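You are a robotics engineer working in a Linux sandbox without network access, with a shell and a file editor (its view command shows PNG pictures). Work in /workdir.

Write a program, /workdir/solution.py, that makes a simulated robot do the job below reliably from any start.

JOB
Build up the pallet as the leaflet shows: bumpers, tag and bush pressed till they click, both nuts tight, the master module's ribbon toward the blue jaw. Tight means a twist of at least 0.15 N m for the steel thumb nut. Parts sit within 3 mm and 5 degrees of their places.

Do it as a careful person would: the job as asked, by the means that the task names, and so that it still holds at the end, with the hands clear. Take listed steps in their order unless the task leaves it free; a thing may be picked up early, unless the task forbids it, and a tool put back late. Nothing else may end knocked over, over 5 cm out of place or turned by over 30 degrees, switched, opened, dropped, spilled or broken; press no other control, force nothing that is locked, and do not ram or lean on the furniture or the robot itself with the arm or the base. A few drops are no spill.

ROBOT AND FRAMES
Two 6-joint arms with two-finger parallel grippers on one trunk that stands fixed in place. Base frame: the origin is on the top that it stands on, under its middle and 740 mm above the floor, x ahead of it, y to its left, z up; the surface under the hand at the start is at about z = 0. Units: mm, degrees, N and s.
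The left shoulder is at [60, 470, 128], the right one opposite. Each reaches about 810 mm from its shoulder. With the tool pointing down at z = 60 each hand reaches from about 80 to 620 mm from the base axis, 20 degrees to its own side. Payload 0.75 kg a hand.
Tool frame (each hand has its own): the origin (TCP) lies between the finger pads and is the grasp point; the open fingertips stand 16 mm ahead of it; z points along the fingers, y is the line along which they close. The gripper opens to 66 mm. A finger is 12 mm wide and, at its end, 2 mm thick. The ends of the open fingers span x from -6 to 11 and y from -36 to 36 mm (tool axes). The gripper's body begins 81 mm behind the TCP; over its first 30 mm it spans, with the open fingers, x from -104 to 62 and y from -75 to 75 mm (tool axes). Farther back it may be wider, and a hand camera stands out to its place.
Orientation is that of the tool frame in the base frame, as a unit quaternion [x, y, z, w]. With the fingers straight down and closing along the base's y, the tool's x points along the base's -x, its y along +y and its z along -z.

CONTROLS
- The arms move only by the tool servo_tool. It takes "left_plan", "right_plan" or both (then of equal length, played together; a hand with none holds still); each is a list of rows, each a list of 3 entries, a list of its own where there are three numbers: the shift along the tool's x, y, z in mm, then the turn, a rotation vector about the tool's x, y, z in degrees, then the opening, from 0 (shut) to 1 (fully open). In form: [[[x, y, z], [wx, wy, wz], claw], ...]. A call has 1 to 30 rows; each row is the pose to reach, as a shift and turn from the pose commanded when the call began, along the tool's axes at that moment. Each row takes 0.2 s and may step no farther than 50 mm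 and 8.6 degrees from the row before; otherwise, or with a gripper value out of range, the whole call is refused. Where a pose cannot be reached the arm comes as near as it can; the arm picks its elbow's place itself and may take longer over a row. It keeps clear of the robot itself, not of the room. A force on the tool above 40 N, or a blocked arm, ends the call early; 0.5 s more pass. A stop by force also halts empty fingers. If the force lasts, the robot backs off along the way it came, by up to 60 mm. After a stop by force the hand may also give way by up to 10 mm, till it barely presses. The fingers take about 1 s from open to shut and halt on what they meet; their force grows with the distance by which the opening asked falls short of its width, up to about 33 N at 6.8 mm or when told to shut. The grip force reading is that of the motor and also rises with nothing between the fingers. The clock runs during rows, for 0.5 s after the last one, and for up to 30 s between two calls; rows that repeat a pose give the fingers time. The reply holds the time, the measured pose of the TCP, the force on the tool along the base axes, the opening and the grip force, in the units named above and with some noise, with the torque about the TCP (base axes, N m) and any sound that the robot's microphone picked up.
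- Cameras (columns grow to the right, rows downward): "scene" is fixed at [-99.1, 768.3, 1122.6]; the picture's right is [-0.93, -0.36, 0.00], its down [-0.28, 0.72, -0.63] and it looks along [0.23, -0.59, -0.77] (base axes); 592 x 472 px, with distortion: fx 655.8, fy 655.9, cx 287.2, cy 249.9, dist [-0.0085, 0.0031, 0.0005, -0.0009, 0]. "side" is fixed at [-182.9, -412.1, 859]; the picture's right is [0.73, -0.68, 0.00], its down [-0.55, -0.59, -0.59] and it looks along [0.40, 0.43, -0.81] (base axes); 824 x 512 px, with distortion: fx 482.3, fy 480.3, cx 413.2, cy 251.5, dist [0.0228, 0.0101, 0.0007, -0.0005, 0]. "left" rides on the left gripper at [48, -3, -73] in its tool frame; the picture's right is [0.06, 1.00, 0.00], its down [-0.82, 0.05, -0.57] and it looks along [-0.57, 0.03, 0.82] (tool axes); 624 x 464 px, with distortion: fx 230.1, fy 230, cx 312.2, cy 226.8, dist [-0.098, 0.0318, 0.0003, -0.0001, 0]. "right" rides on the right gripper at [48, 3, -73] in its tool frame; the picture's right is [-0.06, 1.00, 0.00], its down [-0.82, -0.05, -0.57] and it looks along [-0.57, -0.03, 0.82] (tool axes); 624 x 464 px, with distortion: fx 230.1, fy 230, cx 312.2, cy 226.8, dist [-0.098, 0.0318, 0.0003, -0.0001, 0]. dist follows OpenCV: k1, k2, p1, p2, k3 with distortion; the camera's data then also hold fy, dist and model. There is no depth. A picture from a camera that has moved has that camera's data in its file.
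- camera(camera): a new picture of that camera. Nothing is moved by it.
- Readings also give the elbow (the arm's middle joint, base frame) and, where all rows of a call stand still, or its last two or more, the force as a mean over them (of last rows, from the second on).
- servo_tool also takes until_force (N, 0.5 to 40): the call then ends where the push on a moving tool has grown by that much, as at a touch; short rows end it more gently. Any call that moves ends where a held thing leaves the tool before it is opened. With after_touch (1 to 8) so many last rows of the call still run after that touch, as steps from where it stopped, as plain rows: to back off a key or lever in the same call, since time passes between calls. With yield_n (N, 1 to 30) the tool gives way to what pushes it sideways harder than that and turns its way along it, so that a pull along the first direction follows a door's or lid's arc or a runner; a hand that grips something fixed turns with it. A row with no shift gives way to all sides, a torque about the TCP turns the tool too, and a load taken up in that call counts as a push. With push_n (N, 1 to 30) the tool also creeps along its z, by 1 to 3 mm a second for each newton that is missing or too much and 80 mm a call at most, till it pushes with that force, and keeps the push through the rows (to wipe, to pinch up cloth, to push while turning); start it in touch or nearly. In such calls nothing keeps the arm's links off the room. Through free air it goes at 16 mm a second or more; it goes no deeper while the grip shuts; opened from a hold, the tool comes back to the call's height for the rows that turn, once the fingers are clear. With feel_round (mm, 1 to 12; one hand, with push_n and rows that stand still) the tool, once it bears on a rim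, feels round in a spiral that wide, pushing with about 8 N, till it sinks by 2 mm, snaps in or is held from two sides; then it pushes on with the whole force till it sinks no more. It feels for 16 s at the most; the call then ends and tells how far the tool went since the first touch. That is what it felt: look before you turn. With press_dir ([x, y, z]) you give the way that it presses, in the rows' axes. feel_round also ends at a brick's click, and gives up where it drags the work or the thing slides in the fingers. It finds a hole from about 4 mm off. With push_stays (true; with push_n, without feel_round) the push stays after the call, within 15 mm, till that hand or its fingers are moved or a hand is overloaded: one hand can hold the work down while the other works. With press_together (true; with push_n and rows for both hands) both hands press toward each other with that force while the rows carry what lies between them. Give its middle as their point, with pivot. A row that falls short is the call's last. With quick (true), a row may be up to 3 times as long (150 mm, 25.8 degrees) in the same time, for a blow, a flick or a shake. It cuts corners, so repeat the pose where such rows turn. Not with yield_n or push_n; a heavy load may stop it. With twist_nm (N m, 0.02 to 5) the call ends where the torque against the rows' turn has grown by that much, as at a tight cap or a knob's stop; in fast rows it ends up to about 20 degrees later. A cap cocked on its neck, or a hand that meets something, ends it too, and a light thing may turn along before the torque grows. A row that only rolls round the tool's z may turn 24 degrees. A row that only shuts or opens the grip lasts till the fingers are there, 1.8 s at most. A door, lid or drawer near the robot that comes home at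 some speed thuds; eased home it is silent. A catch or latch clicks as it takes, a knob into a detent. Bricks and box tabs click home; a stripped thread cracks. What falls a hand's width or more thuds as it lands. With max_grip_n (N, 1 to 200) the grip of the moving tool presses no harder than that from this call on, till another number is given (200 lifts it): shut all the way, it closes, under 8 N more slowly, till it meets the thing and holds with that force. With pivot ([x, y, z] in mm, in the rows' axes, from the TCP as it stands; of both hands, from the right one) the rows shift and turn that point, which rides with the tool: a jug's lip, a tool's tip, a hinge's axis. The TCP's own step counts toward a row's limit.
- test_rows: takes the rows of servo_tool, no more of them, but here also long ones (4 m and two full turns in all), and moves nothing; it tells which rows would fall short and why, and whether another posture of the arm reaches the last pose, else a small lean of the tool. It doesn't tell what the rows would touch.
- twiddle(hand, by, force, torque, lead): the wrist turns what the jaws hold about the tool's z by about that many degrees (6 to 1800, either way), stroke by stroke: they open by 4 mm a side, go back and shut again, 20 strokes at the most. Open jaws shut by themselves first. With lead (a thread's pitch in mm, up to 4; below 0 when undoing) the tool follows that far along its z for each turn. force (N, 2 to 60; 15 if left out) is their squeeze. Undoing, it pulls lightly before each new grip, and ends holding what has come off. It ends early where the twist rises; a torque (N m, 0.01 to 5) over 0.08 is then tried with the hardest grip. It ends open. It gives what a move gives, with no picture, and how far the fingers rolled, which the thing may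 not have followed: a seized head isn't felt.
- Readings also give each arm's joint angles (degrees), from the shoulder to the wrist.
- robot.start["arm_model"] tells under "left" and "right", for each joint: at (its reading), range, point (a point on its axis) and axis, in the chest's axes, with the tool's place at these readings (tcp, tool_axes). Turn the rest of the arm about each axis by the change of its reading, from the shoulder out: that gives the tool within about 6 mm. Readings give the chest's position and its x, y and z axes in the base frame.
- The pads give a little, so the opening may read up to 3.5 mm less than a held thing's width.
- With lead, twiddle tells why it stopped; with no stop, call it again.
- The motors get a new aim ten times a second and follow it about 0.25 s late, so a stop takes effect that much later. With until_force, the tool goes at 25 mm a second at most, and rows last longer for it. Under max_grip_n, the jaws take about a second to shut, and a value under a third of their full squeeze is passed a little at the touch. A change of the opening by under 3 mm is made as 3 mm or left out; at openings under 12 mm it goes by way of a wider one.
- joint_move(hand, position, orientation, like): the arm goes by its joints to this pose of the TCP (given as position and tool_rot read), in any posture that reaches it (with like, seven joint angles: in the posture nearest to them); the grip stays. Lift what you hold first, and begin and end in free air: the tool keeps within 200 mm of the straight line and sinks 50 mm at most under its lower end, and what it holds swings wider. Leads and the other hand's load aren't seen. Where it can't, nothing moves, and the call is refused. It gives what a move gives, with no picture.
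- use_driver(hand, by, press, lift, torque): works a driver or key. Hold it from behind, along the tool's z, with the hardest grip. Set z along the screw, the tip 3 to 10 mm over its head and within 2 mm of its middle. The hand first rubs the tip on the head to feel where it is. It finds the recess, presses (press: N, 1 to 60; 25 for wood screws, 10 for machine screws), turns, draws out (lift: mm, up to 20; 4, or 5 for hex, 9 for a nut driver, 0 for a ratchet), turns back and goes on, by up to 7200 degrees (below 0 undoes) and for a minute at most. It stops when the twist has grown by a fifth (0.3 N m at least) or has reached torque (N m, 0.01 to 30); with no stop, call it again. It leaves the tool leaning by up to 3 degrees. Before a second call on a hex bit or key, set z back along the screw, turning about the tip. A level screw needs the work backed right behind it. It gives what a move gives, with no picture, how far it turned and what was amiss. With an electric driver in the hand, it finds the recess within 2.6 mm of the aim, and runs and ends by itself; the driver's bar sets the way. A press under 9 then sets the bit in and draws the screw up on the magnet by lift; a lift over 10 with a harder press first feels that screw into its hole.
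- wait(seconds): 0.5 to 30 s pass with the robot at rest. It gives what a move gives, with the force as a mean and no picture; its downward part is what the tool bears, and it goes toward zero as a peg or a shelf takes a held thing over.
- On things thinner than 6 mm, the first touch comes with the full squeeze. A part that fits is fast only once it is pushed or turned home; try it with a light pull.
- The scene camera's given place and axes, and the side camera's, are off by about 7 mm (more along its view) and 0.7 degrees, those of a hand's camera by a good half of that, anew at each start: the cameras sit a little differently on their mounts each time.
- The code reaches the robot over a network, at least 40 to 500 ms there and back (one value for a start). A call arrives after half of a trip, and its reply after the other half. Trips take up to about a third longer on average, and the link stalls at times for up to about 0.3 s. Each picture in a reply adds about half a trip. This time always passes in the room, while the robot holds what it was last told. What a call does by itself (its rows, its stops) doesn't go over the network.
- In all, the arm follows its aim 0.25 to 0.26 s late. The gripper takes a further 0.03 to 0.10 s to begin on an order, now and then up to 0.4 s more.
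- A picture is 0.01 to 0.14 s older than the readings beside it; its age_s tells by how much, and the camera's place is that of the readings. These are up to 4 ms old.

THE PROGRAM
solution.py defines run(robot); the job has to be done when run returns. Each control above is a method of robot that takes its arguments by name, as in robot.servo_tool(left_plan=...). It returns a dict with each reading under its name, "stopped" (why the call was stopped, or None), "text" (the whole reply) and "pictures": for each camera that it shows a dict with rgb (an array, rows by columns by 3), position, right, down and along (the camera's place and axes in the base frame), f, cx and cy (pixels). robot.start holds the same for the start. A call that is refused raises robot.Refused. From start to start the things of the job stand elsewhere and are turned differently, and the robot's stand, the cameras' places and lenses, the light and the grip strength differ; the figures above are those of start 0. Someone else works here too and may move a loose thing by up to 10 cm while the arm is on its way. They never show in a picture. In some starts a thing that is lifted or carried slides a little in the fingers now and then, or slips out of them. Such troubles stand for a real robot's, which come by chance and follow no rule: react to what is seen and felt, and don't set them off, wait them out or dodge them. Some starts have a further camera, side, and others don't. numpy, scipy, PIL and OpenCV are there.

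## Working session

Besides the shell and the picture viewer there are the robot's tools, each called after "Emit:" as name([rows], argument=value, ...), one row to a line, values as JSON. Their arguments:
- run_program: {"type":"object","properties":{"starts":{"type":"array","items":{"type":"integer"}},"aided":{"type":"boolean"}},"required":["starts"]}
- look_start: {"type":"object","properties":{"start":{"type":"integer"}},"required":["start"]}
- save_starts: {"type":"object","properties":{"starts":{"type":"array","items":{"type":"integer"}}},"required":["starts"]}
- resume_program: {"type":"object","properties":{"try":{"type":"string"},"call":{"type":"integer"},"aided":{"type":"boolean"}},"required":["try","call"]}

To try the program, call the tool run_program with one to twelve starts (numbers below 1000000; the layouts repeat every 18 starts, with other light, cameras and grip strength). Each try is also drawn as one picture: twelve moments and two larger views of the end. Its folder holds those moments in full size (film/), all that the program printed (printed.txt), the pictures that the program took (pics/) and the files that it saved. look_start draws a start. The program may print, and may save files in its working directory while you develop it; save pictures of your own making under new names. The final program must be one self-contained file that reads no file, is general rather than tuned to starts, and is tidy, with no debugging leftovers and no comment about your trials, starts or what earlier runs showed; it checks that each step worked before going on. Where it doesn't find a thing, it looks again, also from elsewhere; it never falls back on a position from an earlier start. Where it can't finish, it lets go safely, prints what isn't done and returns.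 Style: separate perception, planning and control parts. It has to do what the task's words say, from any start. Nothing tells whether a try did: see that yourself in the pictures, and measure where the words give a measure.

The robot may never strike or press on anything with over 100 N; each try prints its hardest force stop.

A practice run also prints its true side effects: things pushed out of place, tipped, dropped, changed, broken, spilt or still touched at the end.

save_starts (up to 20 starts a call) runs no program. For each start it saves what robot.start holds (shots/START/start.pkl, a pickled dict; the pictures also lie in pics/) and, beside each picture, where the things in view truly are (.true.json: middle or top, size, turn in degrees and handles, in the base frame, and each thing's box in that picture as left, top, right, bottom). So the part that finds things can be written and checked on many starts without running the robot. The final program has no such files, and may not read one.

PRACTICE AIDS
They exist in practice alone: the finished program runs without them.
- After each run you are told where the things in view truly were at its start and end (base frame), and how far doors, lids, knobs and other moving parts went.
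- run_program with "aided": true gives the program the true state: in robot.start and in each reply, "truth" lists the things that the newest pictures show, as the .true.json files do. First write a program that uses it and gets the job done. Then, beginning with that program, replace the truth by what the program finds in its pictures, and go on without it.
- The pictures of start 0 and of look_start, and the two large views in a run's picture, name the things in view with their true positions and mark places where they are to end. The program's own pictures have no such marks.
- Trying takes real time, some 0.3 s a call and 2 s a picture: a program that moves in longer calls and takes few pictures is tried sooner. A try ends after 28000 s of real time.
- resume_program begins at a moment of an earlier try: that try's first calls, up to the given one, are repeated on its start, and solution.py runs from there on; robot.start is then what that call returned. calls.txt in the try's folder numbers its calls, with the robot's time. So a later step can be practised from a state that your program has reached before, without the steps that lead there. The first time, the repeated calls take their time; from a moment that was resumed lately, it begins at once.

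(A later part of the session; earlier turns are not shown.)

```bash
cd /workdir; cat src/50_planning.py; sed -n 1,40p src/10_geometry.py
```

```text
# ======================================================================================
# Planning: which hand takes which part where, and how it is turned
# ======================================================================================

PICK_GAP, RELEASE_GAP = 16.0, 11.0      # how much wider than a part the fingers open
TURNING_ROOM = 160.0                    # between the mast's axis and a hand that turns
NEVER = 1000.0                          # the cost of what can't be done


def grasp_on(kind, placed, grip, lean=0.0):
    """The tool's pose for taking a part, turned by `grip` against it. A nut is held near the
    axis that the wrist rolls about, other parts in the middle of the fingertips."""
    if tilt_of(placed) <= ASKEW:
        half = (0, 0, kind.height / 2)
        placed = flat_pose(*carry(placed, half) - half, yaw_of(placed))
    tips = pose((0, 0, kind.hold + 0.05 * abs(lean)), turn((0, lean, 0)) @ turn((0, 0, grip)))
    return placed @ tips @ pose((1.5 if kind is NUT else TIP_X, 0, TIP_Z)) @ DOWN


def grasp_across(kind, placed, grip, lean):
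    """The tool's pose for taking a toppled part by its waist, leaning the way that it lies."""
    rotation = turn((0, 0, bearing_of(placed))) @ turn((0, lean, 0)) @ turn((0, 0, grip))
    waist = carry(placed, (0, 0, kind.waist))
    tips = np.clip(waist[2] - kind.bottom(placed) - 5, 0.5, 5)
    return pose(waist, rotation) @ pose((TIP_X, 0, TIP_Z - tips)) @ DOWN


def equal_turns(kind):
    return np.arange(0, 360, kind.period or 15)


def finger_points(opening):
    """Points round the lower part of both fingers, in the tool's axes."""
    return np.array([(x, side * (opening / 2 + y), TIP_Z - up)
                     for up in (0, 7, 14, 22, 32, 45) for side in (1, -1)
                     for x in (-1.5 - 0.37 * up, TIP_X, 8.4 + 0.2 * up)
                     for y in (0.1 * up, 2 + 0.44 * up)])


def off_mast(tool):
    """The nearest pose at which the hand can turn any way without meeting the mast."""
    place = tool[:2, 3]
    return pose((*place * max(TURNING_ROOM / norm(place) - 1, 0), 0)) @ tool


def likeliest_offset(stalls):
    """Where a seat most likely lies from where it is seen, given the offsets at which a part
    didn't go in."""
    places = np.array(list(itertools.product(np.arange(-8, 9) * 0.3, repeat=2)))
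    chance = np.exp(-0.5 * (places ** 2).sum(1) / 1.0 ** 2)
    for stall in stalls:
        chance *= 1 - 0.6 * np.exp(-0.5 * ((places - stall) ** 2).sum(1) / 0.6 ** 2)
    return places[chance.argmax()]


class Transfer:
    """A hand takes a part, whose axes are first turned by `source_turn`, with the given grip
    and lean. It goes to a step's seat, turned by `seat_turn`, or else to a spot on the table."""

    def __init__(self, cost, side, part, grip, source_turn, step=None, seat_turn=0.0, spot=None,
                 lean=0.0):
        self.cost, self.side, self.part, self.grip, self.lean = cost, side, part, grip, lean
        self.source_turn, self.step, self.seat_turn, self.spot = source_turn, step, seat_turn, spot

    @property
    def kind(self):
        return self.part.kind.endwise() if self.grip % 180 else self.part.kind

    @property
    def source(self):
        return self.part.pose @ flat_pose(0, 0, 0, self.source_turn)

    @property
    def grasp(self):
        grasp = grasp_across if self.part.toppled else grasp_on
        return grasp(self.kind, self.source, self.grip, self.lean)


class Planner:
    """Weighs the ways of moving a part by how well the arms reach and the fingers fit."""

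    BODY = np.array([(x, y, -81) for x in np.linspace(-104, 75, 16)
                     for y in np.linspace(-75, 75, 13)]
                    + [(66, y, -60) for y in np.linspace(-24, 24, 5)])      # and the camera
    # The grip, the lean at the pick and the most lean back at the set-down:
    RIGHTING = ((0, 0, 43), (0, 32, 43), (180, 0, 32), (180, 43, 32))
    ENDWISE = ((90, 0, 0), (270, 0, 0))
    LEANING = tuple(itertools.product((0, 180), (-34, -22, 0, 22, 34), (43,)))

    def __init__(self, workplace, chains):
        self.workplace, self.chains = workplace, chains

    def strain(self, side, tool, least_slack=0.0):
        """A cost for how near a pose comes to the arm's limits, the robot or the leaflet."""
        chain = self.chains[side]
        roll = abs(wrap(yaw_of(tool @ DOWN) - chain.heading(tool[:3, 3])))
        slack = chain.slack(pose((0, 0, 12)) @ tool)
        if roll > 166 or slack < least_slack:
            return NEVER
        body = carry(tool, self.BODY)
        forearm = np.linspace(carry(tool, chain.wrist), chain.shoulder, 20)
        mast = min(MAST.clearance(body).min(), MAST.clearance(forearm).min() - 25)
        if mast < 2:
            return NEVER
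        behind = body - self.workplace.pallet[:3, 3]
        least_span = 138 + 50 * np.sin(min(roll, 90) * RAD) + tilt_of(tool @ DOWN)
        gaps = [mast - 9, chain.span(tool[:3, 3]) - least_span,
                (self.workplace.LEAFLET_GAP + 0.3 * body[:, 2] - behind[:, 0]
                 + np.maximum(np.abs(behind[:, 1]) - 260, 0)).min()]
        gaps += [-10 for other, there in self.workplace.refused if other == side
                 and norm(there[:2, 3] - tool[:2, 3]) < 25
                 and abs(yaw_of(there @ inverse(tool))) < 20]
        return (2 * sum(max(10 - gap, 0) for gap in gaps) + 0.3 * max(roll - 150, 0)
                + 0.3 * max(40 - slack, 0) + 0.01 * (600 - slack))

    def crowding(self, tool, opening, things):
        """A cost for how near the open fingers come to other things."""
        gap = clearance(carry(tool, finger_points(opening)), things + [(MAST, pose())], 170)
        return 2 * max(6 - gap, 0) + 10 * max(1 - gap, 0)

    def grasp_costs(self, side, kind, placed, grip, gap, things, least_slack=0.0):
        """The cost of holding a part at a pose, for each turn that leaves it the same."""
        costs = []
        for angle in equal_turns(kind):
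            tool = grasp_on(kind, placed @ flat_pose(0, 0, 0, angle), grip)
            cost = self.strain(side, tool, least_slack)
            if cost < NEVER:
                cost += self.crowding(tool, min(kind.width + gap, FULL_OPENING), things)
            costs.append(cost)
        return np.array(costs)

    def seat_costs(self, side, step, grip):
        """As above at a seat, where the camera should stand over the pallet's middle."""
        kind, seat = step.kind, self.workplace.seat(step)
        costs = self.grasp_costs(side, kind, seat, grip, RELEASE_GAP,
                                 self.workplace.mounted_things(step, step.host), 10)
        entry = pose((0, 0, step.entry - seat[2, 3])) @ grasp_on(kind, seat, grip)
        costs += NEVER * (self.chains[side].slack(entry) < 10)
        x, y = step.seat[:2, 3]
        askew = np.abs(wrap(equal_turns(kind) + grip - np.arctan2(y, x) / RAD))
        return costs + askew * (0.08 if np.hypot(x, y) > 30 else 0.0)

    def pick_costs(self, side, part, grip):
        return self.grasp_costs(side, part.kind, part.pose, grip, PICK_GAP,
                                self.workplace.things(part))

    def ways(self, kind):
        return [(side, grip) for side in self.chains
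                for grip in ((0, 180) if kind.period == 360 else (0,))]

    def next_transfer(self, steps):
        """The easiest transfer that does one of the steps, or else prepares it; or None."""
        sightings = self.workplace.parts_of(steps[0].kind)
        parts = sorted(sightings, key=lambda part: -part.support)[:len(steps)]
        standing = [part for part in parts if not part.askew]
        transfer = self.plain_transfer(steps, standing) if standing else None
        return transfer or next(filter(None, map(self.leaning_transfer, parts)), None)

    def plain_transfer(self, steps, parts):
        """The easiest transfer of one of these parts with an upright tool, or None."""
        kind = steps[0].kind
        turns, direct = equal_turns(kind), []
        picks = {(part, way): self.pick_costs(way[0], part, way[1]) + 10 * (1 - part.support)
                 for part in parts for way in self.ways(kind)}
        seats = {(step, way): self.seat_costs(way[0], step, way[1])
                 for step in steps for way in self.ways(kind)}
        for (part, way), pick in picks.items():
            if self.workplace.over_pallet(part.position):
                pick = pick + NEVER         # it may sit askew there; the table squares it
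            for step in steps:
                swing = (yaw_of(self.workplace.seat(step)) + turns[None]
                         - yaw_of(part.pose) - turns[:, None])
                costs = pick[:, None] + seats[step, way][None] + 0.015 * np.abs(wrap(swing))
                first, second = np.unravel_index(costs.argmin(), costs.shape)
                direct.append(Transfer(costs.min(), way[0], part, way[1], turns[first], step,
                                       turns[second]))
        best = min(direct, key=lambda transfer: transfer.cost)
        if best.cost < 60:
            return best
        onward = {way: min(seats[step, way].min() for step in steps) for way in self.ways(kind)}
        relay = self.relay(kind, picks, onward)
        best = relay if relay and relay.cost + 25 < best.cost else best
        return best if best.cost < NEVER else None

    def stance(self, step):
        """The hand that best gets at a mounted part, and how it is turned against the seat."""
        costs = {side: self.seat_costs(side, step, 0) for side in self.chains}
        side = min(costs, key=lambda side: costs[side].min())
        return side, equal_turns(step.kind)[costs[side].argmin()]

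    def relay(self, kind, picks, onward):
        """The easiest transfer to a bare spot from which a hand can go on to a seat."""
        things, turns, best = self.workplace.things(), equal_turns(kind), None
        for spot, tightness in self.bare_spots(kind):
            there = {(side, grip): self.grasp_costs(side, kind, spot, grip, PICK_GAP, things)
                     for side, grip in onward}
            rest = tightness + min(there[way].min() + onward[way] for way in onward)
            for (part, way), pick in picks.items():
                cost = pick.min() + there[way].min() + rest
                if best is None or cost < best.cost:
                    best = Transfer(cost, way[0], part, way[1], turns[pick.argmin()],
                                    spot=spot @ flat_pose(0, 0, 0, turns[there[way].argmin()]))
        return best

    def leaning_cost(self, transfer, tool):
        """The cost of holding a transfer's part with a tool that may lean."""
        cost = self.strain(transfer.side, tool, 10)
        if cost < NEVER:
            body, things = carry(tool, self.BODY), self.workplace.things(transfer.part)
            room = min(clearance(body, things), body[:, 2].min() - TRAY_RIM)
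            cost += NEVER * (room < 3) + 2 * max(12 - room, 0)
            cost += 3 * self.crowding(tool, transfer.kind.width + PICK_GAP, things)
        return cost

    def leaning_transfer(self, part):
        """The easiest transfer with a leaning tool to a free place, or None. A toppled part
        is taken leaning one way and set down leaning the other way; where there is no room
        for that, it is first moved as it lies."""
        kind, options, tilt = part.kind, [], tilt_of(part.pose) * part.toppled
        next_rest = max([0] + [fall for fall in kind.falls if fall < tilt - 10])
        spins = [0] if 10 < tilt < 170 else equal_turns(kind)
        leans = self.RIGHTING + self.ENDWISE * int(60 < tilt < 130) if tilt else self.LEANING
        places = self.workplace.free_places(part)
        if tilt < 100:      # a part that will be left on its side might roll off the bare table
            places += [(spot[:3, 3], yaw_of(spot) + angle) for spot, tightness
                       in self.bare_spots(kind, part) if tightness < 20
                       for angle in range(0, 360, 180 if kind.period else 60)]
        for side, (grip, lean, back) in itertools.product(self.chains, leans):
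            picks = [Transfer(0, side, part, grip, spin, lean=lean) for spin in spins]
            pick = self.easiest([(self.leaning_cost(pick, pick.grasp), pick, pick.grasp)
                                 for pick in picks])
            if pick is None:
                continue
            left = max(tilt - lean - back, 0)
            cost = (pick.cost + 0.3 * (abs(lean) + left) + 50 * (left > 25)
                    + 200 * (left > next_rest + 25))
            for place, bearing in places:
                spot = kind.lying(*place, bearing, left)
                tool = spot @ inverse(pick.source) @ pick.grasp
                transfer = Transfer(0, side, part, grip, pick.source_turn, spot=spot, lean=lean)
                options.append((cost + self.leaning_cost(transfer, tool), transfer, tool))
        return self.easiest(options)

    def easiest(self, options):
        """Of (cost, transfer, tool pose) triples, the cheapest transfer that can be done."""
        for cost, transfer, tool in sorted(options, key=lambda option: option[0]):
            if cost < NEVER and self.chains[transfer.side].reaches(tool):
                transfer.cost = cost
                return transfer
        return None

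    def outlooks(self, place):
        """A hand, and poses from which its camera sees a place aslant from three sides."""
        height = self.workplace.top_along(place, place, 110) + 58

        def easiest(side, yaw):
            tools = [(back, flat_pose(*place[:2], height, yaw + flip) @ pose((-back, 0, 0)) @ DOWN)
                     for flip in (0, 180) for back in (20, 65, -15)]
            return min(((self.strain(side, tool) + 0.3 * abs(back - 20), tool)
                        for back, tool in tools), key=lambda view: view[0])

        side, views = min(((side, [easiest(side, first + yaw) for yaw in (-60, 0, 60)])
                           for side in self.chains for first in (0, 20, 40)),
                          key=lambda option: sum(cost for cost, _ in option[1]))
        return side, [tool for cost, tool in views if cost < 60]

    def bare_spots(self, kind, leaving=None):
        """Poses on the bare table within both hands' reach, each with a cost for tightness."""
        x, y = np.meshgrid(np.arange(110, 420, 8.0), np.arange(-120, 121, 8.0))
        places = np.c_[x.ravel(), y.ravel()]
        slack = np.array([min(chain.slack(hand_pose((*place, 45), 0))
                              for chain in self.chains.values()) for place in places])
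        places, slack = places[slack > 5], slack[slack > 5]
        wide = min(kind.width + PICK_GAP, FULL_OPENING) / 2 + 4
        outline = np.array([(i * kind.length / 2, j * kind.breadth / 2, 0)
                            for i in np.linspace(-1, 1, 9) for j in (-1, 0, 1)]
                           + [(i, j * wide, 0) for i in (-6, 6) for j in (-1, 1)])
        spots = []
        for yaw in range(0, kind.period or 1, 15):
            if kind.period:
                covered = places[:, None] + carry(flat_pose(0, 0, 0, yaw), outline)[:, :2]
                room = self.workplace.room_at(covered, leaving).min(1)
            else:
                room = self.workplace.room_at(places, leaving) - wide
            tightness = 2 * np.maximum(16 - room, 0) + NEVER * (room < 4)
            rank = (tightness + 0.3 * np.maximum(40 - slack, 0)
                    + np.maximum(165 - np.linalg.norm(places, axis=1), 0))
            spots += [(flat_pose(*places[k], 0, yaw), tightness[k])
                      for k in np.argsort(rank)[:3 if kind.period else 8] if rank[k] < NEVER]
        return spots
"""Builds up the pallet as its leaflet shows.

Perception fits models of the pallet and the parts to the edges in the hand cameras' pictures.
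The pallet also serves to calibrate the arms, whose readings are off by some millimetres.
Planning chooses a hand and a grip for each part, and a stop on the table where one hand can't
take it all the way. Control carries the part there, feels it into its seat, and presses it till
it clicks or screws it tight. A step counts as done only when the part has then been seen in its
place; a part that has been moved or has slipped is searched for and taken again.
"""

import copy
import itertools

import cv2
import numpy as np
from scipy.spatial import ConvexHull
from scipy.spatial.transform import Rotation

# ======================================================================================
# Geometry. A pose is a 4 x 4 matrix, a twist is (shift in mm, turn in degrees).
# ======================================================================================

RAD = np.pi / 180


def pose(position=(0, 0, 0), rotation=None):
    T = np.eye(4)
    T[:3, 3] = position
    if rotation is not None:
        T[:3, :3] = rotation
    return T


def turn(vector):
    return cv2.Rodrigues(np.asarray(vector, float) * RAD)[0]


def turn_vector(rotation):
    return Rotation.from_matrix(rotation).as_rotvec(degrees=True)
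```

View /tmp/a.png

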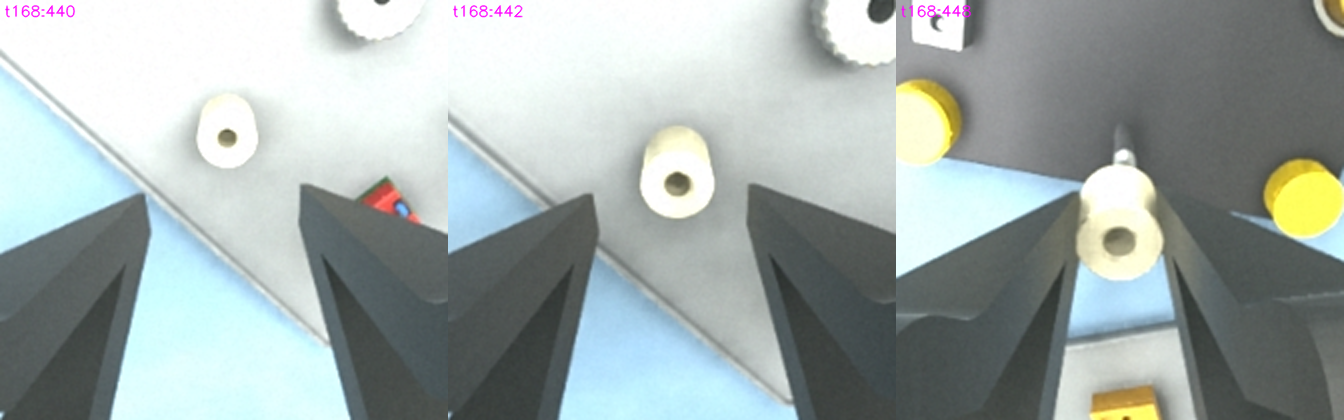

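```bash
cd /workdir; cat src/25_parts.py | sed -n 1,229p; cat /tmp/v15.py
```

```text
def insert_shape():
    shape = Shape().block(0, 0, 0, 9.8, 44, 32, "foot").rectangle(0, 0, 13.5, 44, 32)
    for i in (1, -1):
        shape.block(20 * i, 0, 0, 13.3, 4, 32, "").block(0, 14 * i, 0, 13.3, 44, 4, "")
        shape.circle(10 * i, 0, 9.8, 2.5)
        for j in (1, -1):
            shape.line((22 * i, 16 * j, 0), (22 * i, 16 * j, 13.5))
    return shape


def plate_shape():
    shape = Shape().block(0, 0, 0, 8, 142, 54).circle(-62, -19, 8, 4.4)
    for x, y in ((-21.75, 0), (-1.75, 0), (19.25, 9), (19.25, -9)):
        shape.drum(x, y, 8, 17, 2, "")
    return shape.circle(58, 0, 8, 3.5).circle(-58, 0, 8, 3.5)


def nut_shape():
    shape = Shape().drum(0, 0, 5, 15, 12.55, "side foot").drum(0, 0, 0, 5, 6.9, "side foot")
    return shape.circle(0, 0, 15, 12.2).circle(0, 0, 15, 3.1).circle(0, 0, 0, 3.2)


def module_shape():
    shape = Shape(7.0).block(0, 0, 0, 1.8, 33.6, 21.6, "foot")
    shape.block(0, 0, 1.8, 11.4, 31.7, 20.2, "top foot").block(12, 2.7, 11, 24, 5, 5, "")
    shape.drum(3.8, 0, 11.4, 14.9, 7.9, "top").drum(3.8, 0, 14.9, 26.3, 4.8, "top")
    return shape.rectangle(-10.5, 4.4, 11.4, 10.3, 7.2).rectangle(-10.3, -5, 11.4, 9.6, 7.8)


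class Paint:
    """Spots on a part and the ranges of their warmth (red against blue), greenness and
    brightness."""

    def __init__(self, x, y, z, radius, warmth, green, bright=(0, 255)):
        self.spots = ring(x, y, z, radius)
        self.ranges = np.array([warmth, green, bright], float)

    def suits(self, colours):
        """Whether colours lie within the ranges. Red and green that are clipped in a bright
        picture may truly be stronger."""
        clipped = (colours > 250) & (colours[..., 2:] < 225)
        return np.any([self.within(colours * (1 + clipped * np.array(gain)))
                       for gain in (0, (0.3, 0, 0), 0.3)], axis=0)

    def within(self, colours):
        red, green, blue = np.moveaxis(colours, -1, 0)
        total = red + green + blue + 1e-3
        measures = np.stack([(red - blue) / total, (green - (red + blue) / 2) / total, total / 3],
                            axis=-1)
        return ((measures >= self.ranges[:, 0]) & (measures <= self.ranges[:, 1])).all(-1)


GREY = (-0.07, 0.09), (-0.04, 0.04)
BLUE = (-0.5, -0.17), (-0.12, 0.02)
ORANGE = (0.18, 0.6), (-0.12, 0.085)


class Kind:
    """A kind of part. `face` is the height of the face it is known by from above, `period`
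    the turn after which it looks the same (0: it is round), `width` what lies between the
    fingers, which close along its y, and `hold` the fingertips' height above its foot.
    A sighting counts if the share `least` of its edges is borne out. When it topples, it
    comes to rest at one of the tilts `falls`, and is then taken at the height `waist`."""

    def __init__(self, name, shape, paints, least, size, face, period, width, hold,
                 falls=(90,), waist=None):
        self.name, self.shape, self.paints, self.least = name, shape, paints, least
        self.length, self.breadth, self.height = size
        self.face, self.period, self.width, self.hold = face, period, width, hold
        self.radius = np.hypot(*size[:2]) / 2 if period else size[0] / 2
        self.falls, self.waist = falls, waist or self.height / 2
        self.outline = np.vstack([shape.edge_points(np.array([0, 0, 1e4]), 2e-4)[0], (0, 0, 0)])

    def turned(self, angle):
        """The same kind with its shape turned about its z, so that it topples onto another
        side when it is tilted about its y."""
        other, spin = copy.copy(self), flat_pose(0, 0, 0, angle)
        other.shape = Shape(self.shape.contrast).add(self.shape, spin)
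        other.outline = carry(spin, self.outline)
        if angle % 180:
            other.length, other.breadth, other.width = self.breadth, self.length, self.length
        return other

    def endwise(self):
        """The same kind as it is held between its foot and its top."""
        other = copy.copy(self)
        other.width, other.waist = self.height, self.height / 2
        return other

    def bottom(self, placed):
        """The height of the lowest point of such a part."""
        return carry(placed, self.outline)[:, 2].min()

    def lying(self, x, y, floor, bearing, tilt):
        """The pose of such a part on the floor, with its middle over a place and its axis
        tilted toward a bearing."""
        tilted = pose(rotation=turn((0, tilt, 0))) @ pose((0, 0, -self.height / 2))
        return flat_pose(x, y, floor - self.bottom(tilted), bearing) @ tilted

    def ways_to_lie(self, place, tilts):
        """Poses at a place, about 30 degrees apart, each with the kind turned to suit it."""
        sides = [self] + [self.turned(angle) for angle in range(90, self.period, 90)]
        return [(kind, kind.lying(*place, bearing, tilt)) for tilt in tilts
                for kind in (sides if 45 < tilt < 180 else [self])
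                for bearing in range(0, 360 if tilt % 180 else self.period or 1, 30)]


BUMPER = Kind("corner bumper",
              Shape().drum(0, 0, 0, 12.9, 12.0).drum(0, 0, 12.9, 14, 11.1, "").circle(0, 0, 0, 4.2),
              [Paint(0, 0, 14, 6, (0.1, 0.5), (0.055, 0.2))],
              0.55, (24, 24, 14), 13, 0, 24, 3.5, (90, 180))
TARGET = Kind("switch target",
              Shape(6.0).block(0, 0, 0, 11.9, 30, 14)
              .circle(9, 0, 11.9, 2.5).circle(-9, 0, 11.9, 2.5),
              [Paint(0, 0, 12, 4, *GREY, (42, 255))], 0.6, (30, 14, 12), 12, 180, 14, 3)
TAG = Kind("data tag",
           Shape().drum(0, 0, 0, 12, 11.9).circle(0, 0, 13, 8.1).circle(0, 0, 13, 6.3),
           [Paint(0, 0, 13, 10, *BLUE)], 0.55, (24, 24, 13), 13, 0, 24, 5.5, (90, 180))
BUSH = Kind("sleeve bush",
            Shape(7.0).drum(0, 0, 1.2, 13.3, 10.93, "side foot")
            .circle(0, 0, 14, 10.93).circle(0, 0, 13.3, 7.9),
            [Paint(0, 0, 14, 10, (0.04, 0.4), (0.01, 0.12))],
            0.5, (22, 22, 14), 14, 0, 22, 5.5, (90, 180))
PILLAR = Kind("spacer pillar", Shape().drum(0, 0, 0, 20, 8.9).circle(0, 0, 20, 3.3),
              [Paint(0, 0, 20, 6, (-0.03, 0.18), (-0.02, 0.06), (90, 255))],
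              0.52, (18, 18, 20), 20, 0, 18, 5)
PLATE = Kind("nest plate", plate_shape(),
             [Paint(0, 0, 8, 24, *GREY, (75, 255)),
              Paint(-62, -19, 8, 1.5, (0.12, 0.6), (-0.15, 0.085)),
              Paint(-62, -19, 8, 6.9, (-0.1, 0.17), (-0.05, 0.05))],
             0.42, (142, 54, 17), 8, 360, 54, 2, ())
NUT = Kind("steel thumb nut", nut_shape(), [Paint(0, 0, 15, 8, *GREY, (50, 255))],
           0.42, (26, 26, 15), 15, 0, 26, 5, (40, 90, 180), 10)
JAW = Kind("jaw block",
           Shape().block(0, 0, 0, 20.8, 14.9, 29.8)
           .circle(0, 9, 20.8, 2.5).circle(0, -9, 20.8, 2.5),
           [Paint(0, 0, 21, 4, *BLUE)], 0.55, (15, 30, 21), 21, 180, 30, 6)
INSERT = Kind("nest insert", insert_shape(), [Paint(0, 0, 9.8, 5, *ORANGE)],
              0.55, (44, 32, 14), 12, 180, 32, 3, (90, 180))
MODULE = Kind("master module", module_shape(),
              [Paint(12.5, -6.5, 11.4, 1.8, (0.08, 0.6), (-0.25, 0.01)),
               Paint(-10.5, 4.4, 11.4, 2.7, (-0.07, 0.16), (-0.07, 0.04), (80, 255)),
               Paint(-10.3, -5, 11.4, 3, (-0.1, 0.15), (0.01, 0.4), (0, 150))],
              0.45, (34, 22, 27), 11.4, 360, 22, 5.5, (90, 113, 135, 180), 6.5)
SLEEVE = Kind("lens sleeve", Shape(4.0).drum(0, 0, 0.4, 23, 7.38).circle(0, 0, 23, 5.32),
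              [Paint(0, 0, 23, 6.2, (-0.12, 0.12), (-0.06, 0.06), (0, 100))],
              0.6, (15, 15, 23), 23, 0, 15, 13)
KINDS = (BUMPER, TARGET, TAG, BUSH, PILLAR, PLATE, NUT, JAW, INSERT, MODULE, SLEEVE)


ASKEW = 6.0         # a part that is tilted by more than this isn't taken for upright


class Part:
    """A part with its pose in the base frame, the covariance of that pose, and how well
    the last picture of it bore the pose out."""

    def __init__(self, kind, placed, spread, support):
        self.kind, self.pose, self.spread, self.support = kind, placed, spread, support

    @property
    def position(self):
        """Where its foot is, or would be if it stood upright round the same middle."""
        half = (0, 0, self.kind.height / 2)
        return carry(self.pose, half) - half

    @property
    def askew(self):
        return tilt_of(self.pose) > ASKEW

    @property
    def toppled(self):
        return tilt_of(self.pose) > 30 and bool(self.kind.falls)

    @property
    def top(self):
        half = np.array([self.kind.length, self.kind.breadth, self.kind.height]) / 2
        return self.position[2] + half[2] + np.abs(self.pose[2, :3]) @ half

    @property
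    def merit(self):
        """Decides between sightings in one place; a large part explains more."""
        return self.support * self.kind.radius ** 0.3


class Held:
    """A part between the fingers: its pose in the tool's axes, as meant and as it is, how well
    a picture bore that out, and where the part was taken from."""

    def __init__(self, kind, meant, tool, origin):
        self.kind, self.meant, self.origin = kind, meant, origin
        self.pose, self.support = inverse(tool) @ origin, None
        self.pose = self.squared()

    def squared(self):
        """The pose, with the part flat against the fingers and midway between them."""
        return nudged(self.meant, twist_between(self.meant, self.pose) * (1, 0, 1, 0, 1, 0))


class Step:
    """A part's seat in the pallet's axes, the height at which the part first meets what
    guides it there, how it is finished, and the earlier step whose part carries the seat."""

    def __init__(self, kind, seat, entry, finish=None, host=None):
        self.kind, self.seat, self.entry = kind, pose(seat), entry
        self.finish, self.host = finish, host

    def __str__(self):
        return "{} at ({:g}, {:g})".format(self.kind.name, *self.seat[:2, 3])


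def leaflet():
    """The leaflet's stages in their order. Within a stage the order is free."""
    bush = Step(BUSH, (0, 58, DECK), 17.9, "click")
    plate = Step(PLATE, (0, 0, 34), 49.3)
    insert = Step(INSERT, (-11.75, 0, 42), 51, host=plate)
    return [[Step(BUMPER, (x, y, DECK), 23, "click") for x in (-66, 66) for y in (-66, 66)],
            [Step(TARGET, (26, -58, DECK), 23)],
            [Step(TAG, (-26, -58, DECK), 17.9, "click")],
            [bush],
            [Step(PILLAR, (x, 0, DECK), 49.3) for x in (-58, 58)],
            [plate],
            [Step(NUT, (x, 0, 42), 49.3, "screw") for x in (-58, 58)],
            [insert],
            [Step(JAW, (19.25, 0, 42), 51, host=plate)],
            [Step(MODULE, (-11.75, 0, 51.8), 55.5, host=insert)],
            [Step(SLEEVE, (0, 58, 17), 28, host=bush)]]
import glob,re,numpy as np,collections
num=lambda s:[float(x) for x in re.findall(r'-?\d+\.\d+',s)]
st=collections.defaultdict(list); P=[]
for f in sorted(glob.glob('runs/04[0-9]_start*/trace.txt')+glob.glob('runs/05*_start*/trace.txt')):
    cur=None
    for l in open(f):
        if '=====' in l or 'PRINT' in l:
            if cur and cur['s']:
                st[cur['k']].append(len(cur['s']))
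                if cur['k']=='nest plate': P.append((f[5:17],cur))
            m=re.search(r'(left|right) ([a-z ]+) at',l); cur=dict(k=m.group(2),s=[],side=m.group(1)) if m and 'finish' not in l else None
        elif cur and ' seated ' in l: cur['s'].append(num(l))
for k,v in st.items(): print(k,sorted(collections.Counter(v).items()))
for f,c in P:
    if len(c['s'])>1: print(f,c['side'],c['s'])
print(np.array([c['s'][-1] for f,c in P if len(c['s'])==1]).mean(0))
```

```bash
cd /workdir; grep -n "=====\|PRINT" runs/052_start168/trace.txt | head -40; python3 /tmp/v15.py | cut -c1-260
```

```text
14:41 ===== left corner bumper at (-66, 66) [210.1 458.1 4.6] 9.90
35:67 ===== left corner bumper at (66, -66) [209.6 400.1 4.8] 10.72
55:91 ===== right corner bumper at (66, 66) [259.8 -306.9 3.5] 21.62
88:132 ===== right (relay [158.0 -64.0]) [235.4 -253.9 5.0] 20.99
102:151 ===== left corner bumper at (-66, -66) [158.1 -62.6 0.5] 10.25
124:179 ===== left finish corner bumper at (-66, -66)
134:189 ===== right switch target at (26, -58) [250.0 -129.0 3.7] 26.50
156:219 ===== left data tag at (-26, -58) [211.5 338.0 3.0] 9.78
177:247 ===== right (relay [158.0 -64.0]) [209.3 -197.5 4.6] 20.53
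192:272 ===== left sleeve bush at (0, 58) [157.7 -64.1 -0.9] 10.37
215:302 ===== left finish sleeve bush at (0, 58)
227:314 ===== left spacer pillar at (-58, 0) [275.5 459.1 2.3] 7.92
258:350 ===== right spacer pillar at (58, 0) [312.0 -276.3 14.2] 15.98
260:354 PRINT Trying again: the spacer pillar isn't where it was seen
299:430 ===== right spacer pillar at (58, 0) [316.5 -278.9 5.8] 15.85
301:432 PRINT Trying again: the spacer pillar isn't where it was seen
305:434 ===== right spacer pillar at (58, 0) [315.5 -282.2 7.8] 16.22
307:436 PRINT Trying again: the spacer pillar isn't where it was seen
311:438 ===== right spacer pillar at (58, 0) [315.4 -282.4 7.5] 16.85
510:641 ===== left nest plate at (0, 0) [338.3 388.8 5.4] 10.04
534:670 ===== left steel thumb nut at (-58, 0) [275.5 398.4 5.7] 12.29
562:704 ===== left finish steel thumb nut at (-58, 0)
594:764 ===== right steel thumb nut at (58, 0) [293.3 -225.9 3.7] 15.23
639:817 ===== left finish steel thumb nut at (58, 0)
678:889 ===== right (relay [158.0 -64.0]) [316.7 -116.9 2.9] 21.88
692:909 ===== left nest insert at (-11.75, 0) [158.3 -64.8 0.6] 10.86
716:937 ===== right (relay [158.0 -64.0]) [345.8 -180.3 3.3] 24.56
730:957 ===== left jaw block at (19.25, 0) [157.7 -63.7 0.2] 14.19
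768:999 ===== right (relay [158.0 48.0]) [373.2 -241.4 3.5] 22.36
783:1021 ===== left master module at (-11.75, 0) [157.6 48.7 1.8] 11.07
805:1048 ===== left lens sleeve at (0, 58) [276.4 327.7 1.6] 10.39
829:1077 PRINT The pallet is built up.
corner bumper [(1, 392)]
switch target [(1, 98)]
data tag [(1, 97)]
sleeve bush [(1, 97)]
spacer pillar [(1, 189), (2, 2), (5, 1)]
nest plate [(1, 65), (2, 21), (3, 5), (4, 3), (5, 1), (7, 1), (9, 1)]
steel thumb nut [(1, 181), (2, 4), (3, 3)]
nest insert [(1, 89)]
jaw block [(1, 89)]
master module [(1, 87)]
lens sleeve [(1, 87), (2, 2)]
040_start60/ left [[0.5, -0.5, 7.5], [-0.0, -0.1, -0.5]]
040_start63/ left [[0.3, -0.5, 7.9], [0.0, -0.7, -0.3]]
040_start64/ left [[0.1, -1.0, 7.9], [-0.1, -0.5, 0.1]]
040_start65/ left [[-0.1, -0.3, 7.5], [0.2, -0.2, -0.5]]
040_start68/ left [[-0.1, -0.2, 8.0], [0.2, -0.4, -0.3]]
041_start70/ left [[0.0, -0.1, 4.3], [-0.4, -0.5, -0.1]]
041_start71/ left [[0.4, -0.6, 3.9], [0.3, -0.3, -0.1]]
041_start73/ left [[0.5, -0.5, 7.6], [0.3, -0.7, -0.4]]
041_start75/ left [[0.5, -0.9, 7.8], [-0.2, -0.3, -0.5]]
041_start76/ right [[0.3, 0.8, 8.0], [0.2, 0.1, 4.0], [0.3, 0.1, 8.3], [0.2, 0.4, -0.2]]
041_start80/ left [[0.6, -0.7, 8.2], [-0.0, -0.9, -0.2]]
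042_start81/ left [[0.6, -1.1, 7.9], [-0.2, -0.1, -0.2]]
045_start124 left [[0.3, -0.0, 3.9], [-0.3, -0.7, -0.3]]
045_start128 left [[0.5, -0.2, 4.3], [-0.4, 0.0, -0.0]]
045_start208 left [[0.4, -0.8, 8.2], [-0.2, -0.4, 3.9], [0.2, -0.2, 4.2], [0.1, -0.4, -0.1]]
046_start132 left [[0.3, -0.2, 7.6], [0.1, -0.7, 7.8], [0.4, 0.1, -0.6]]
047_start135 left [[0.4, -0.3, 3.8], [0.7, -0.6, -0.1]]
047_start136 left [[0.8, -0.6, 7.9], [0.5, -0.8, 8.0], [-0.2, -0.1, -0.4]]
048_start141 right [[0.6, 0.1, 8.0], [0.0, 0.1, -0.2]]
050_start150 left [[0.6, -0.5, 8.0], [-0.3, -0.2, -0.4]]
050_start155 left [[0.2, -0.2, 8.0], [0.3, 0.2, 7.9], [0.2, -0.1, 8.0], [0.4, 0.4, 7.8], [-0.3, 0.0, -0.3]]
050_start158 left [[-0.0, -0.2, 8.0], [-0.2, -0.2, 7.8], [0.5, 0.3, -0.5]]
051_start166 right [[0.5, 0.3, 8.0], [-0.4, -0.4, -0.3]]
051_start168 left [[0.3, -0.2, 4.0], [0.0, -0.4, 8.2], [0.0, -0.6, -0.2]]
051_start170 left [[0.1, -0.4, 8.4], [0.0, 0.0, 8.1], [0.4, 0.5, 8.2], [0.3, -0.2, 8.3], [0.5, 0.2, 8.0], [0.2, -0.1, 7.9], [0.4, -0.3, 7.8], [0.1, 0.5, 8.0], [0.5, 0.2, 7.8]]
051_start170 left [[0.1, -0.1, 8.3], [0.3, 0.3, -0.2]]
052_start173 left [[0.2, -0.3, 8.0], [0.2, -0.3, 8.1], [-0.1, -0.3, 8.2], [-0.4, 0.3, 0.0]]
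052_start176 left [[0.2, -0.1, 8.2], [0.3, -0.5, 4.0], [0.2, -0.5, 8.1], [0.4, -0.2, 8.0], [0.3, -0.8, 3.9], [0.4, 0.7, 8.0], [0.6, -0.1, 8.0]]
052_start178 left [[0.4, -1.0, 8.0], [-0.4, 0.2, -0.3]]
052_start180 left [[0.4, 0.1, 4.0], [-0.4, 0.5, -0.7]]
052_start181 left [[0.9, -0.4, 7.8], [0.3, -0.4, 7.8], [-0.4, 0.3, -0.5]]
052_start182 left [[-0.0, -0.4, 3.7], [0.4, -0.3, -0.5]]
[ 0.06461538 -0.19076923 -0.13846154]
```

```bash
cd /workdir; sed -n 258,420p runs/052_start168/trace.txt | cut -c1-170
```

```text
350 ===== right spacer pillar at (58, 0) [312.0 -276.3 14.2] 15.98
354 again spacer pillar 0.37 65 [3.5 -2.5 -3.2 -0.9 0.9 -0.0]
354 PRINT Trying again: the spacer pillar isn't where it was seen
354 STATE
356 found 
358 found 
361 found 
363 found 
365 found 
367 found 
369 found 
371 found 
373 found 
375 found 
377 found 
379 found 
381 found 
383 found 
386 found 
388 found 
390 found 
392 found 
394 found 
396 found 
398 found 
400 found 
402 found 
405 found 
407 found 
409 found 
411 found 
413 found 
415 found 
417 found 
419 found 
421 found 
423 found 
425 found 
427 found 
430 found ((pillar 0.60))
430 STATE
430 ===== right spacer pillar at (58, 0) [316.5 -278.9 5.8] 15.85
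432 again spacer pillar 0.41 67 [0.2 -1.3 1.0 -0.0 1.6 -0.0]
432 PRINT Trying again: the spacer pillar isn't where it was seen
432 STATE
434 found ((pillar 0.56))
434 STATE
434 ===== right spacer pillar at (58, 0) [315.5 -282.2 7.8] 16.22
436 again spacer pillar 0.46 68 [-0.8 2.0 0.5 -1.0 0.4 -0.0]
436 PRINT Trying again: the spacer pillar isn't where it was seen
436 STATE
438 found ((pillar 0.55))
438 STATE
438 ===== right spacer pillar at (58, 0) [315.4 -282.4 7.5] 16.85
440 again spacer pillar 0.63 69 [-0.9 1.3 1.4 -0.8 -0.9 -0.0]
442 again spacer pillar 0.72 88 [0.2 -0.0 -3.9 -0.3 0.0 0.0]
443   low [-0.3 0.7 2.2 0.2] 0.00 6.33 
444   low [-0.4 0.3 -0.2 -0.2] 0.56 6.45 
445 closed 16.60 [0.4 -0.1 0.1 -0.1 0.3 0.2]
448 held (0.62 0.65) 88 [0.8 -0.2 -1.1 -1.1 -2.9 -0.0]
451 still 0.61 0.62
451   low [1.0 1.4 11.8 -0.1] -0.01 -15.31 
452   low [-0.0 -0.7 7.2 0.0] -0.03 -17.34 
453   low [0.3 -0.1 7.4 -0.0] 0.66 -14.68 
454   low [0.2 0.1 6.2 0.0] 2.26 -13.39 
455   low [0.1 0.2 6.1 0.1] 2.66 -11.12 
456   low [0.0 0.6 5.2 0.0] 1.25 -9.86 
457   low [-0.0 0.6 3.5 0.0] 1.47 -9.05 
458   low [-0.3 0.8 1.0 0.2] 1.36 -9.14 
459   low [-0.5 0.9 -0.1 0.2] 1.24 -8.69 
459   low [-0.5 0.9 37.2 0.2] 1.24 -8.69 
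460   low [-0.4 1.0 35.8 0.0] 1.36 -7.69 
461   low [-0.4 1.0 35.3 -0.0] 1.61 -5.83 
462   low [-0.3 1.2 34.9 -0.0] 2.79 -4.02 
463   low [-0.3 1.3 34.6 0.1] 2.22 -2.76 
464   low [-0.5 1.1 34.1 0.1] 2.01 -1.41 
465   low [-0.5 1.0 33.7 0.1] 3.28 0.14 
466   low [-0.5 0.7 33.7 0.2] 1.15 1.51 
467   low [-0.2 1.0 31.6 -0.0] 5.19 1.83 
468   low [-0.2 0.9 31.3 -0.1] 2.89 1.92 
469   low [-0.2 0.8 31.2 -0.1] 1.46 3.37 
470   low [-0.2 0.7 31.1 -0.1] 2.78 5.53 
471   low [-0.4 1.0 30.8 -0.1] 4.57 6.83 
471   low [-0.4 1.0 30.8 -0.1] 4.57 6.83 
472   low [-0.4 0.9 29.4 -0.1] 6.70 7.44 
473   low [-0.4 0.9 28.9 0.1] 9.36 8.93 
474   low [-0.4 0.9 28.6 0.2] 8.13 9.44 
475   low [-0.4 0.9 28.3 0.2] 10.42 10.56 
476   low [-0.3 0.9 27.2 0.2] 9.27 9.74 
477   low [-0.3 0.7 26.8 -0.0] 6.52 10.18 
478   low [-0.3 0.8 26.5 -0.0] 6.94 11.87 
479   low [-0.4 1.1 26.0 -0.0] 9.46 13.37 
480   low [-0.4 1.1 25.6 -0.0] 8.48 13.74 
481   low [-0.5 1.1 25.3 -0.0] 9.43 14.69 
482   low [-0.5 0.8 24.1 -0.0] 9.50 14.26 
483   low [-0.5 0.7 23.8 -0.0] 9.27 14.71 
484   low [-0.4 0.9 23.2 -0.0] 9.71 14.89 
485   low [-0.3 0.9 23.0 -0.0] 8.88 15.33 
486   low [-0.3 0.7 22.6 -0.0] 10.36 15.99 
487   low [-0.4 1.1 21.2 0.1] 10.81 14.90 
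487 seated pillar [-0.4 1.1 15.2]
493 still 0.40 0.62
493 held (0.62 0.63) 85 [1.5 -0.2 -1.6 -0.7 -5.1 -0.0]
493 pallet right 0.91 148 5.45
493   low [-3.0 2.7 8.1 -0.9] 0.00 -17.06 
494   low [-0.2 1.2 6.6 -0.3] 0.09 -16.40 
495   low [0.2 0.0 5.7 0.1] 0.67 -14.75 
496   low [0.3 0.4 5.4 0.1] 2.57 -12.65 
497   low [0.2 0.5 5.3 0.0] 2.93 -10.53 
498   low [0.2 0.4 5.3 0.1] 3.98 -8.48 
499   low [0.0 0.5 3.6 0.1] 2.35 -8.65 
500   low [-0.0 0.6 2.4 0.1] 1.60 -7.52 
501   low [-0.0 0.6 0.1 -0.1] 1.21 -7.33 
501   low [-0.0 0.6 37.4 -0.1] 1.21 -7.33 
502   low [-0.1 0.8 35.3 -0.1] 3.13 -7.02 
503   low [-0.2 0.8 35.3 -0.1] 3.07 -5.64 
504   low [-0.1 0.8 34.8 0.0] 2.06 -4.59 
505   low [0.0 0.8 33.4 0.1] 1.85 -4.12 
506   low [-0.3 0.3 32.1 0.0] 2.31 -3.31 
507   low [-0.5 0.2 31.4 0.2] 2.55 -2.19 
508   low [-0.6 0.0 31.3 0.0] 1.16 -0.56 
509   low [-0.6 -0.0 30.9 0.0] 3.22 1.45 
510   low [-0.6 -0.1 30.5 0.0] 3.09 2.43 
511   low [-0.5 -0.1 30.3 0.0] 4.71 3.68 
512   low [-0.5 -0.1 30.2 0.0] 4.11 4.21 
513   low [-0.5 -0.2 30.1 0.0] 4.55 5.05 
513   low [-0.5 -0.2 30.1 0.0] 4.55 5.05 
514   low [-0.4 -0.1 30.0 0.0] 5.90 6.95 
515   low [-0.3 -0.1 29.9 -0.0] 7.19 8.84 
516   low [-0.2 -0.1 29.1 -0.0] 7.31 9.93 
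517   low [-0.2 0.2 27.0 0.1] 7.56 9.66 
518   low [-0.2 0.4 24.4 -0.1] 6.36 8.79 
519   low [-0.0 0.5 23.1 -0.1] 8.26 9.49 
520   low [-0.3 0.4 20.2 0.0] 6.41 7.92 
521   low [-0.1 0.6 19.2 0.1] 8.05 8.91 
522   low [-0.3 0.4 18.6 0.0] 8.90 9.77 
523   low [-0.2 0.7 17.5 0.1] 8.18 9.71 
524   low [-0.4 0.7 16.2 0.1] 7.02 9.81 
525   low [-0.5 0.7 16.0 0.0] 8.99 11.58 
526   low [-0.5 0.7 15.5 0.0] 10.70 12.07 
527   low [-0.5 0.7 15.2 0.0] 9.22 11.91 
528   low [-0.4 0.7 15.0 -0.0] 8.88 12.61 
529   low [-0.3 0.5 14.4 -0.0] 10.56 13.06 
530   low [-0.3 0.5 14.2 -0.0] 9.55 13.07 
531   low [-0.3 0.5 13.9 -0.0] 11.49 13.47 
532   low [-0.3 0.4 13.8 -0.1] 9.16 13.12 
533   low [-0.3 0.4 13.6 -0.1] 8.98 13.84 
534   low [-0.3 0.4 13.3 -0.1] 10.92 14.55 
534 seated pillar [-0.3 0.4 7.3]
541 still 0.62 0.62
541 pallet right 0.93 154 3.57
541   low [-1.1 2.8 9.3 -0.1] -0.00 -16.96 
542   low [0.8 0.1 7.4 -0.3] 1.20 -16.25 
543   low [0.6 -0.4 6.5 -0.2] 1.17 -14.64 
544   low [-0.5 0.3 6.3 0.3] 2.24 -12.35 
545   low [-0.6 0.6 5.8 0.3] 4.33 -10.56 
546   low [-0.4 0.7 5.6 0.1] 3.14 -9.42 
547   low [-0.2 0.6 5.6 0.0] 1.74 -7.49 
548   low [0.2 0.7 3.4 -0.0] 2.58 -7.19 
549   low [0.1 0.9 0.7 -0.1] 1.91 -7.69 
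550   low [-0.1 1.2 -0.7 -0.2] 1.92 -7.79 
550   low [-0.1 1.2 36.6 -0.2] 1.92 -7.79 
551   low [-0.1 1.3 36.3 -0.0] 1.43 -6.03 
```

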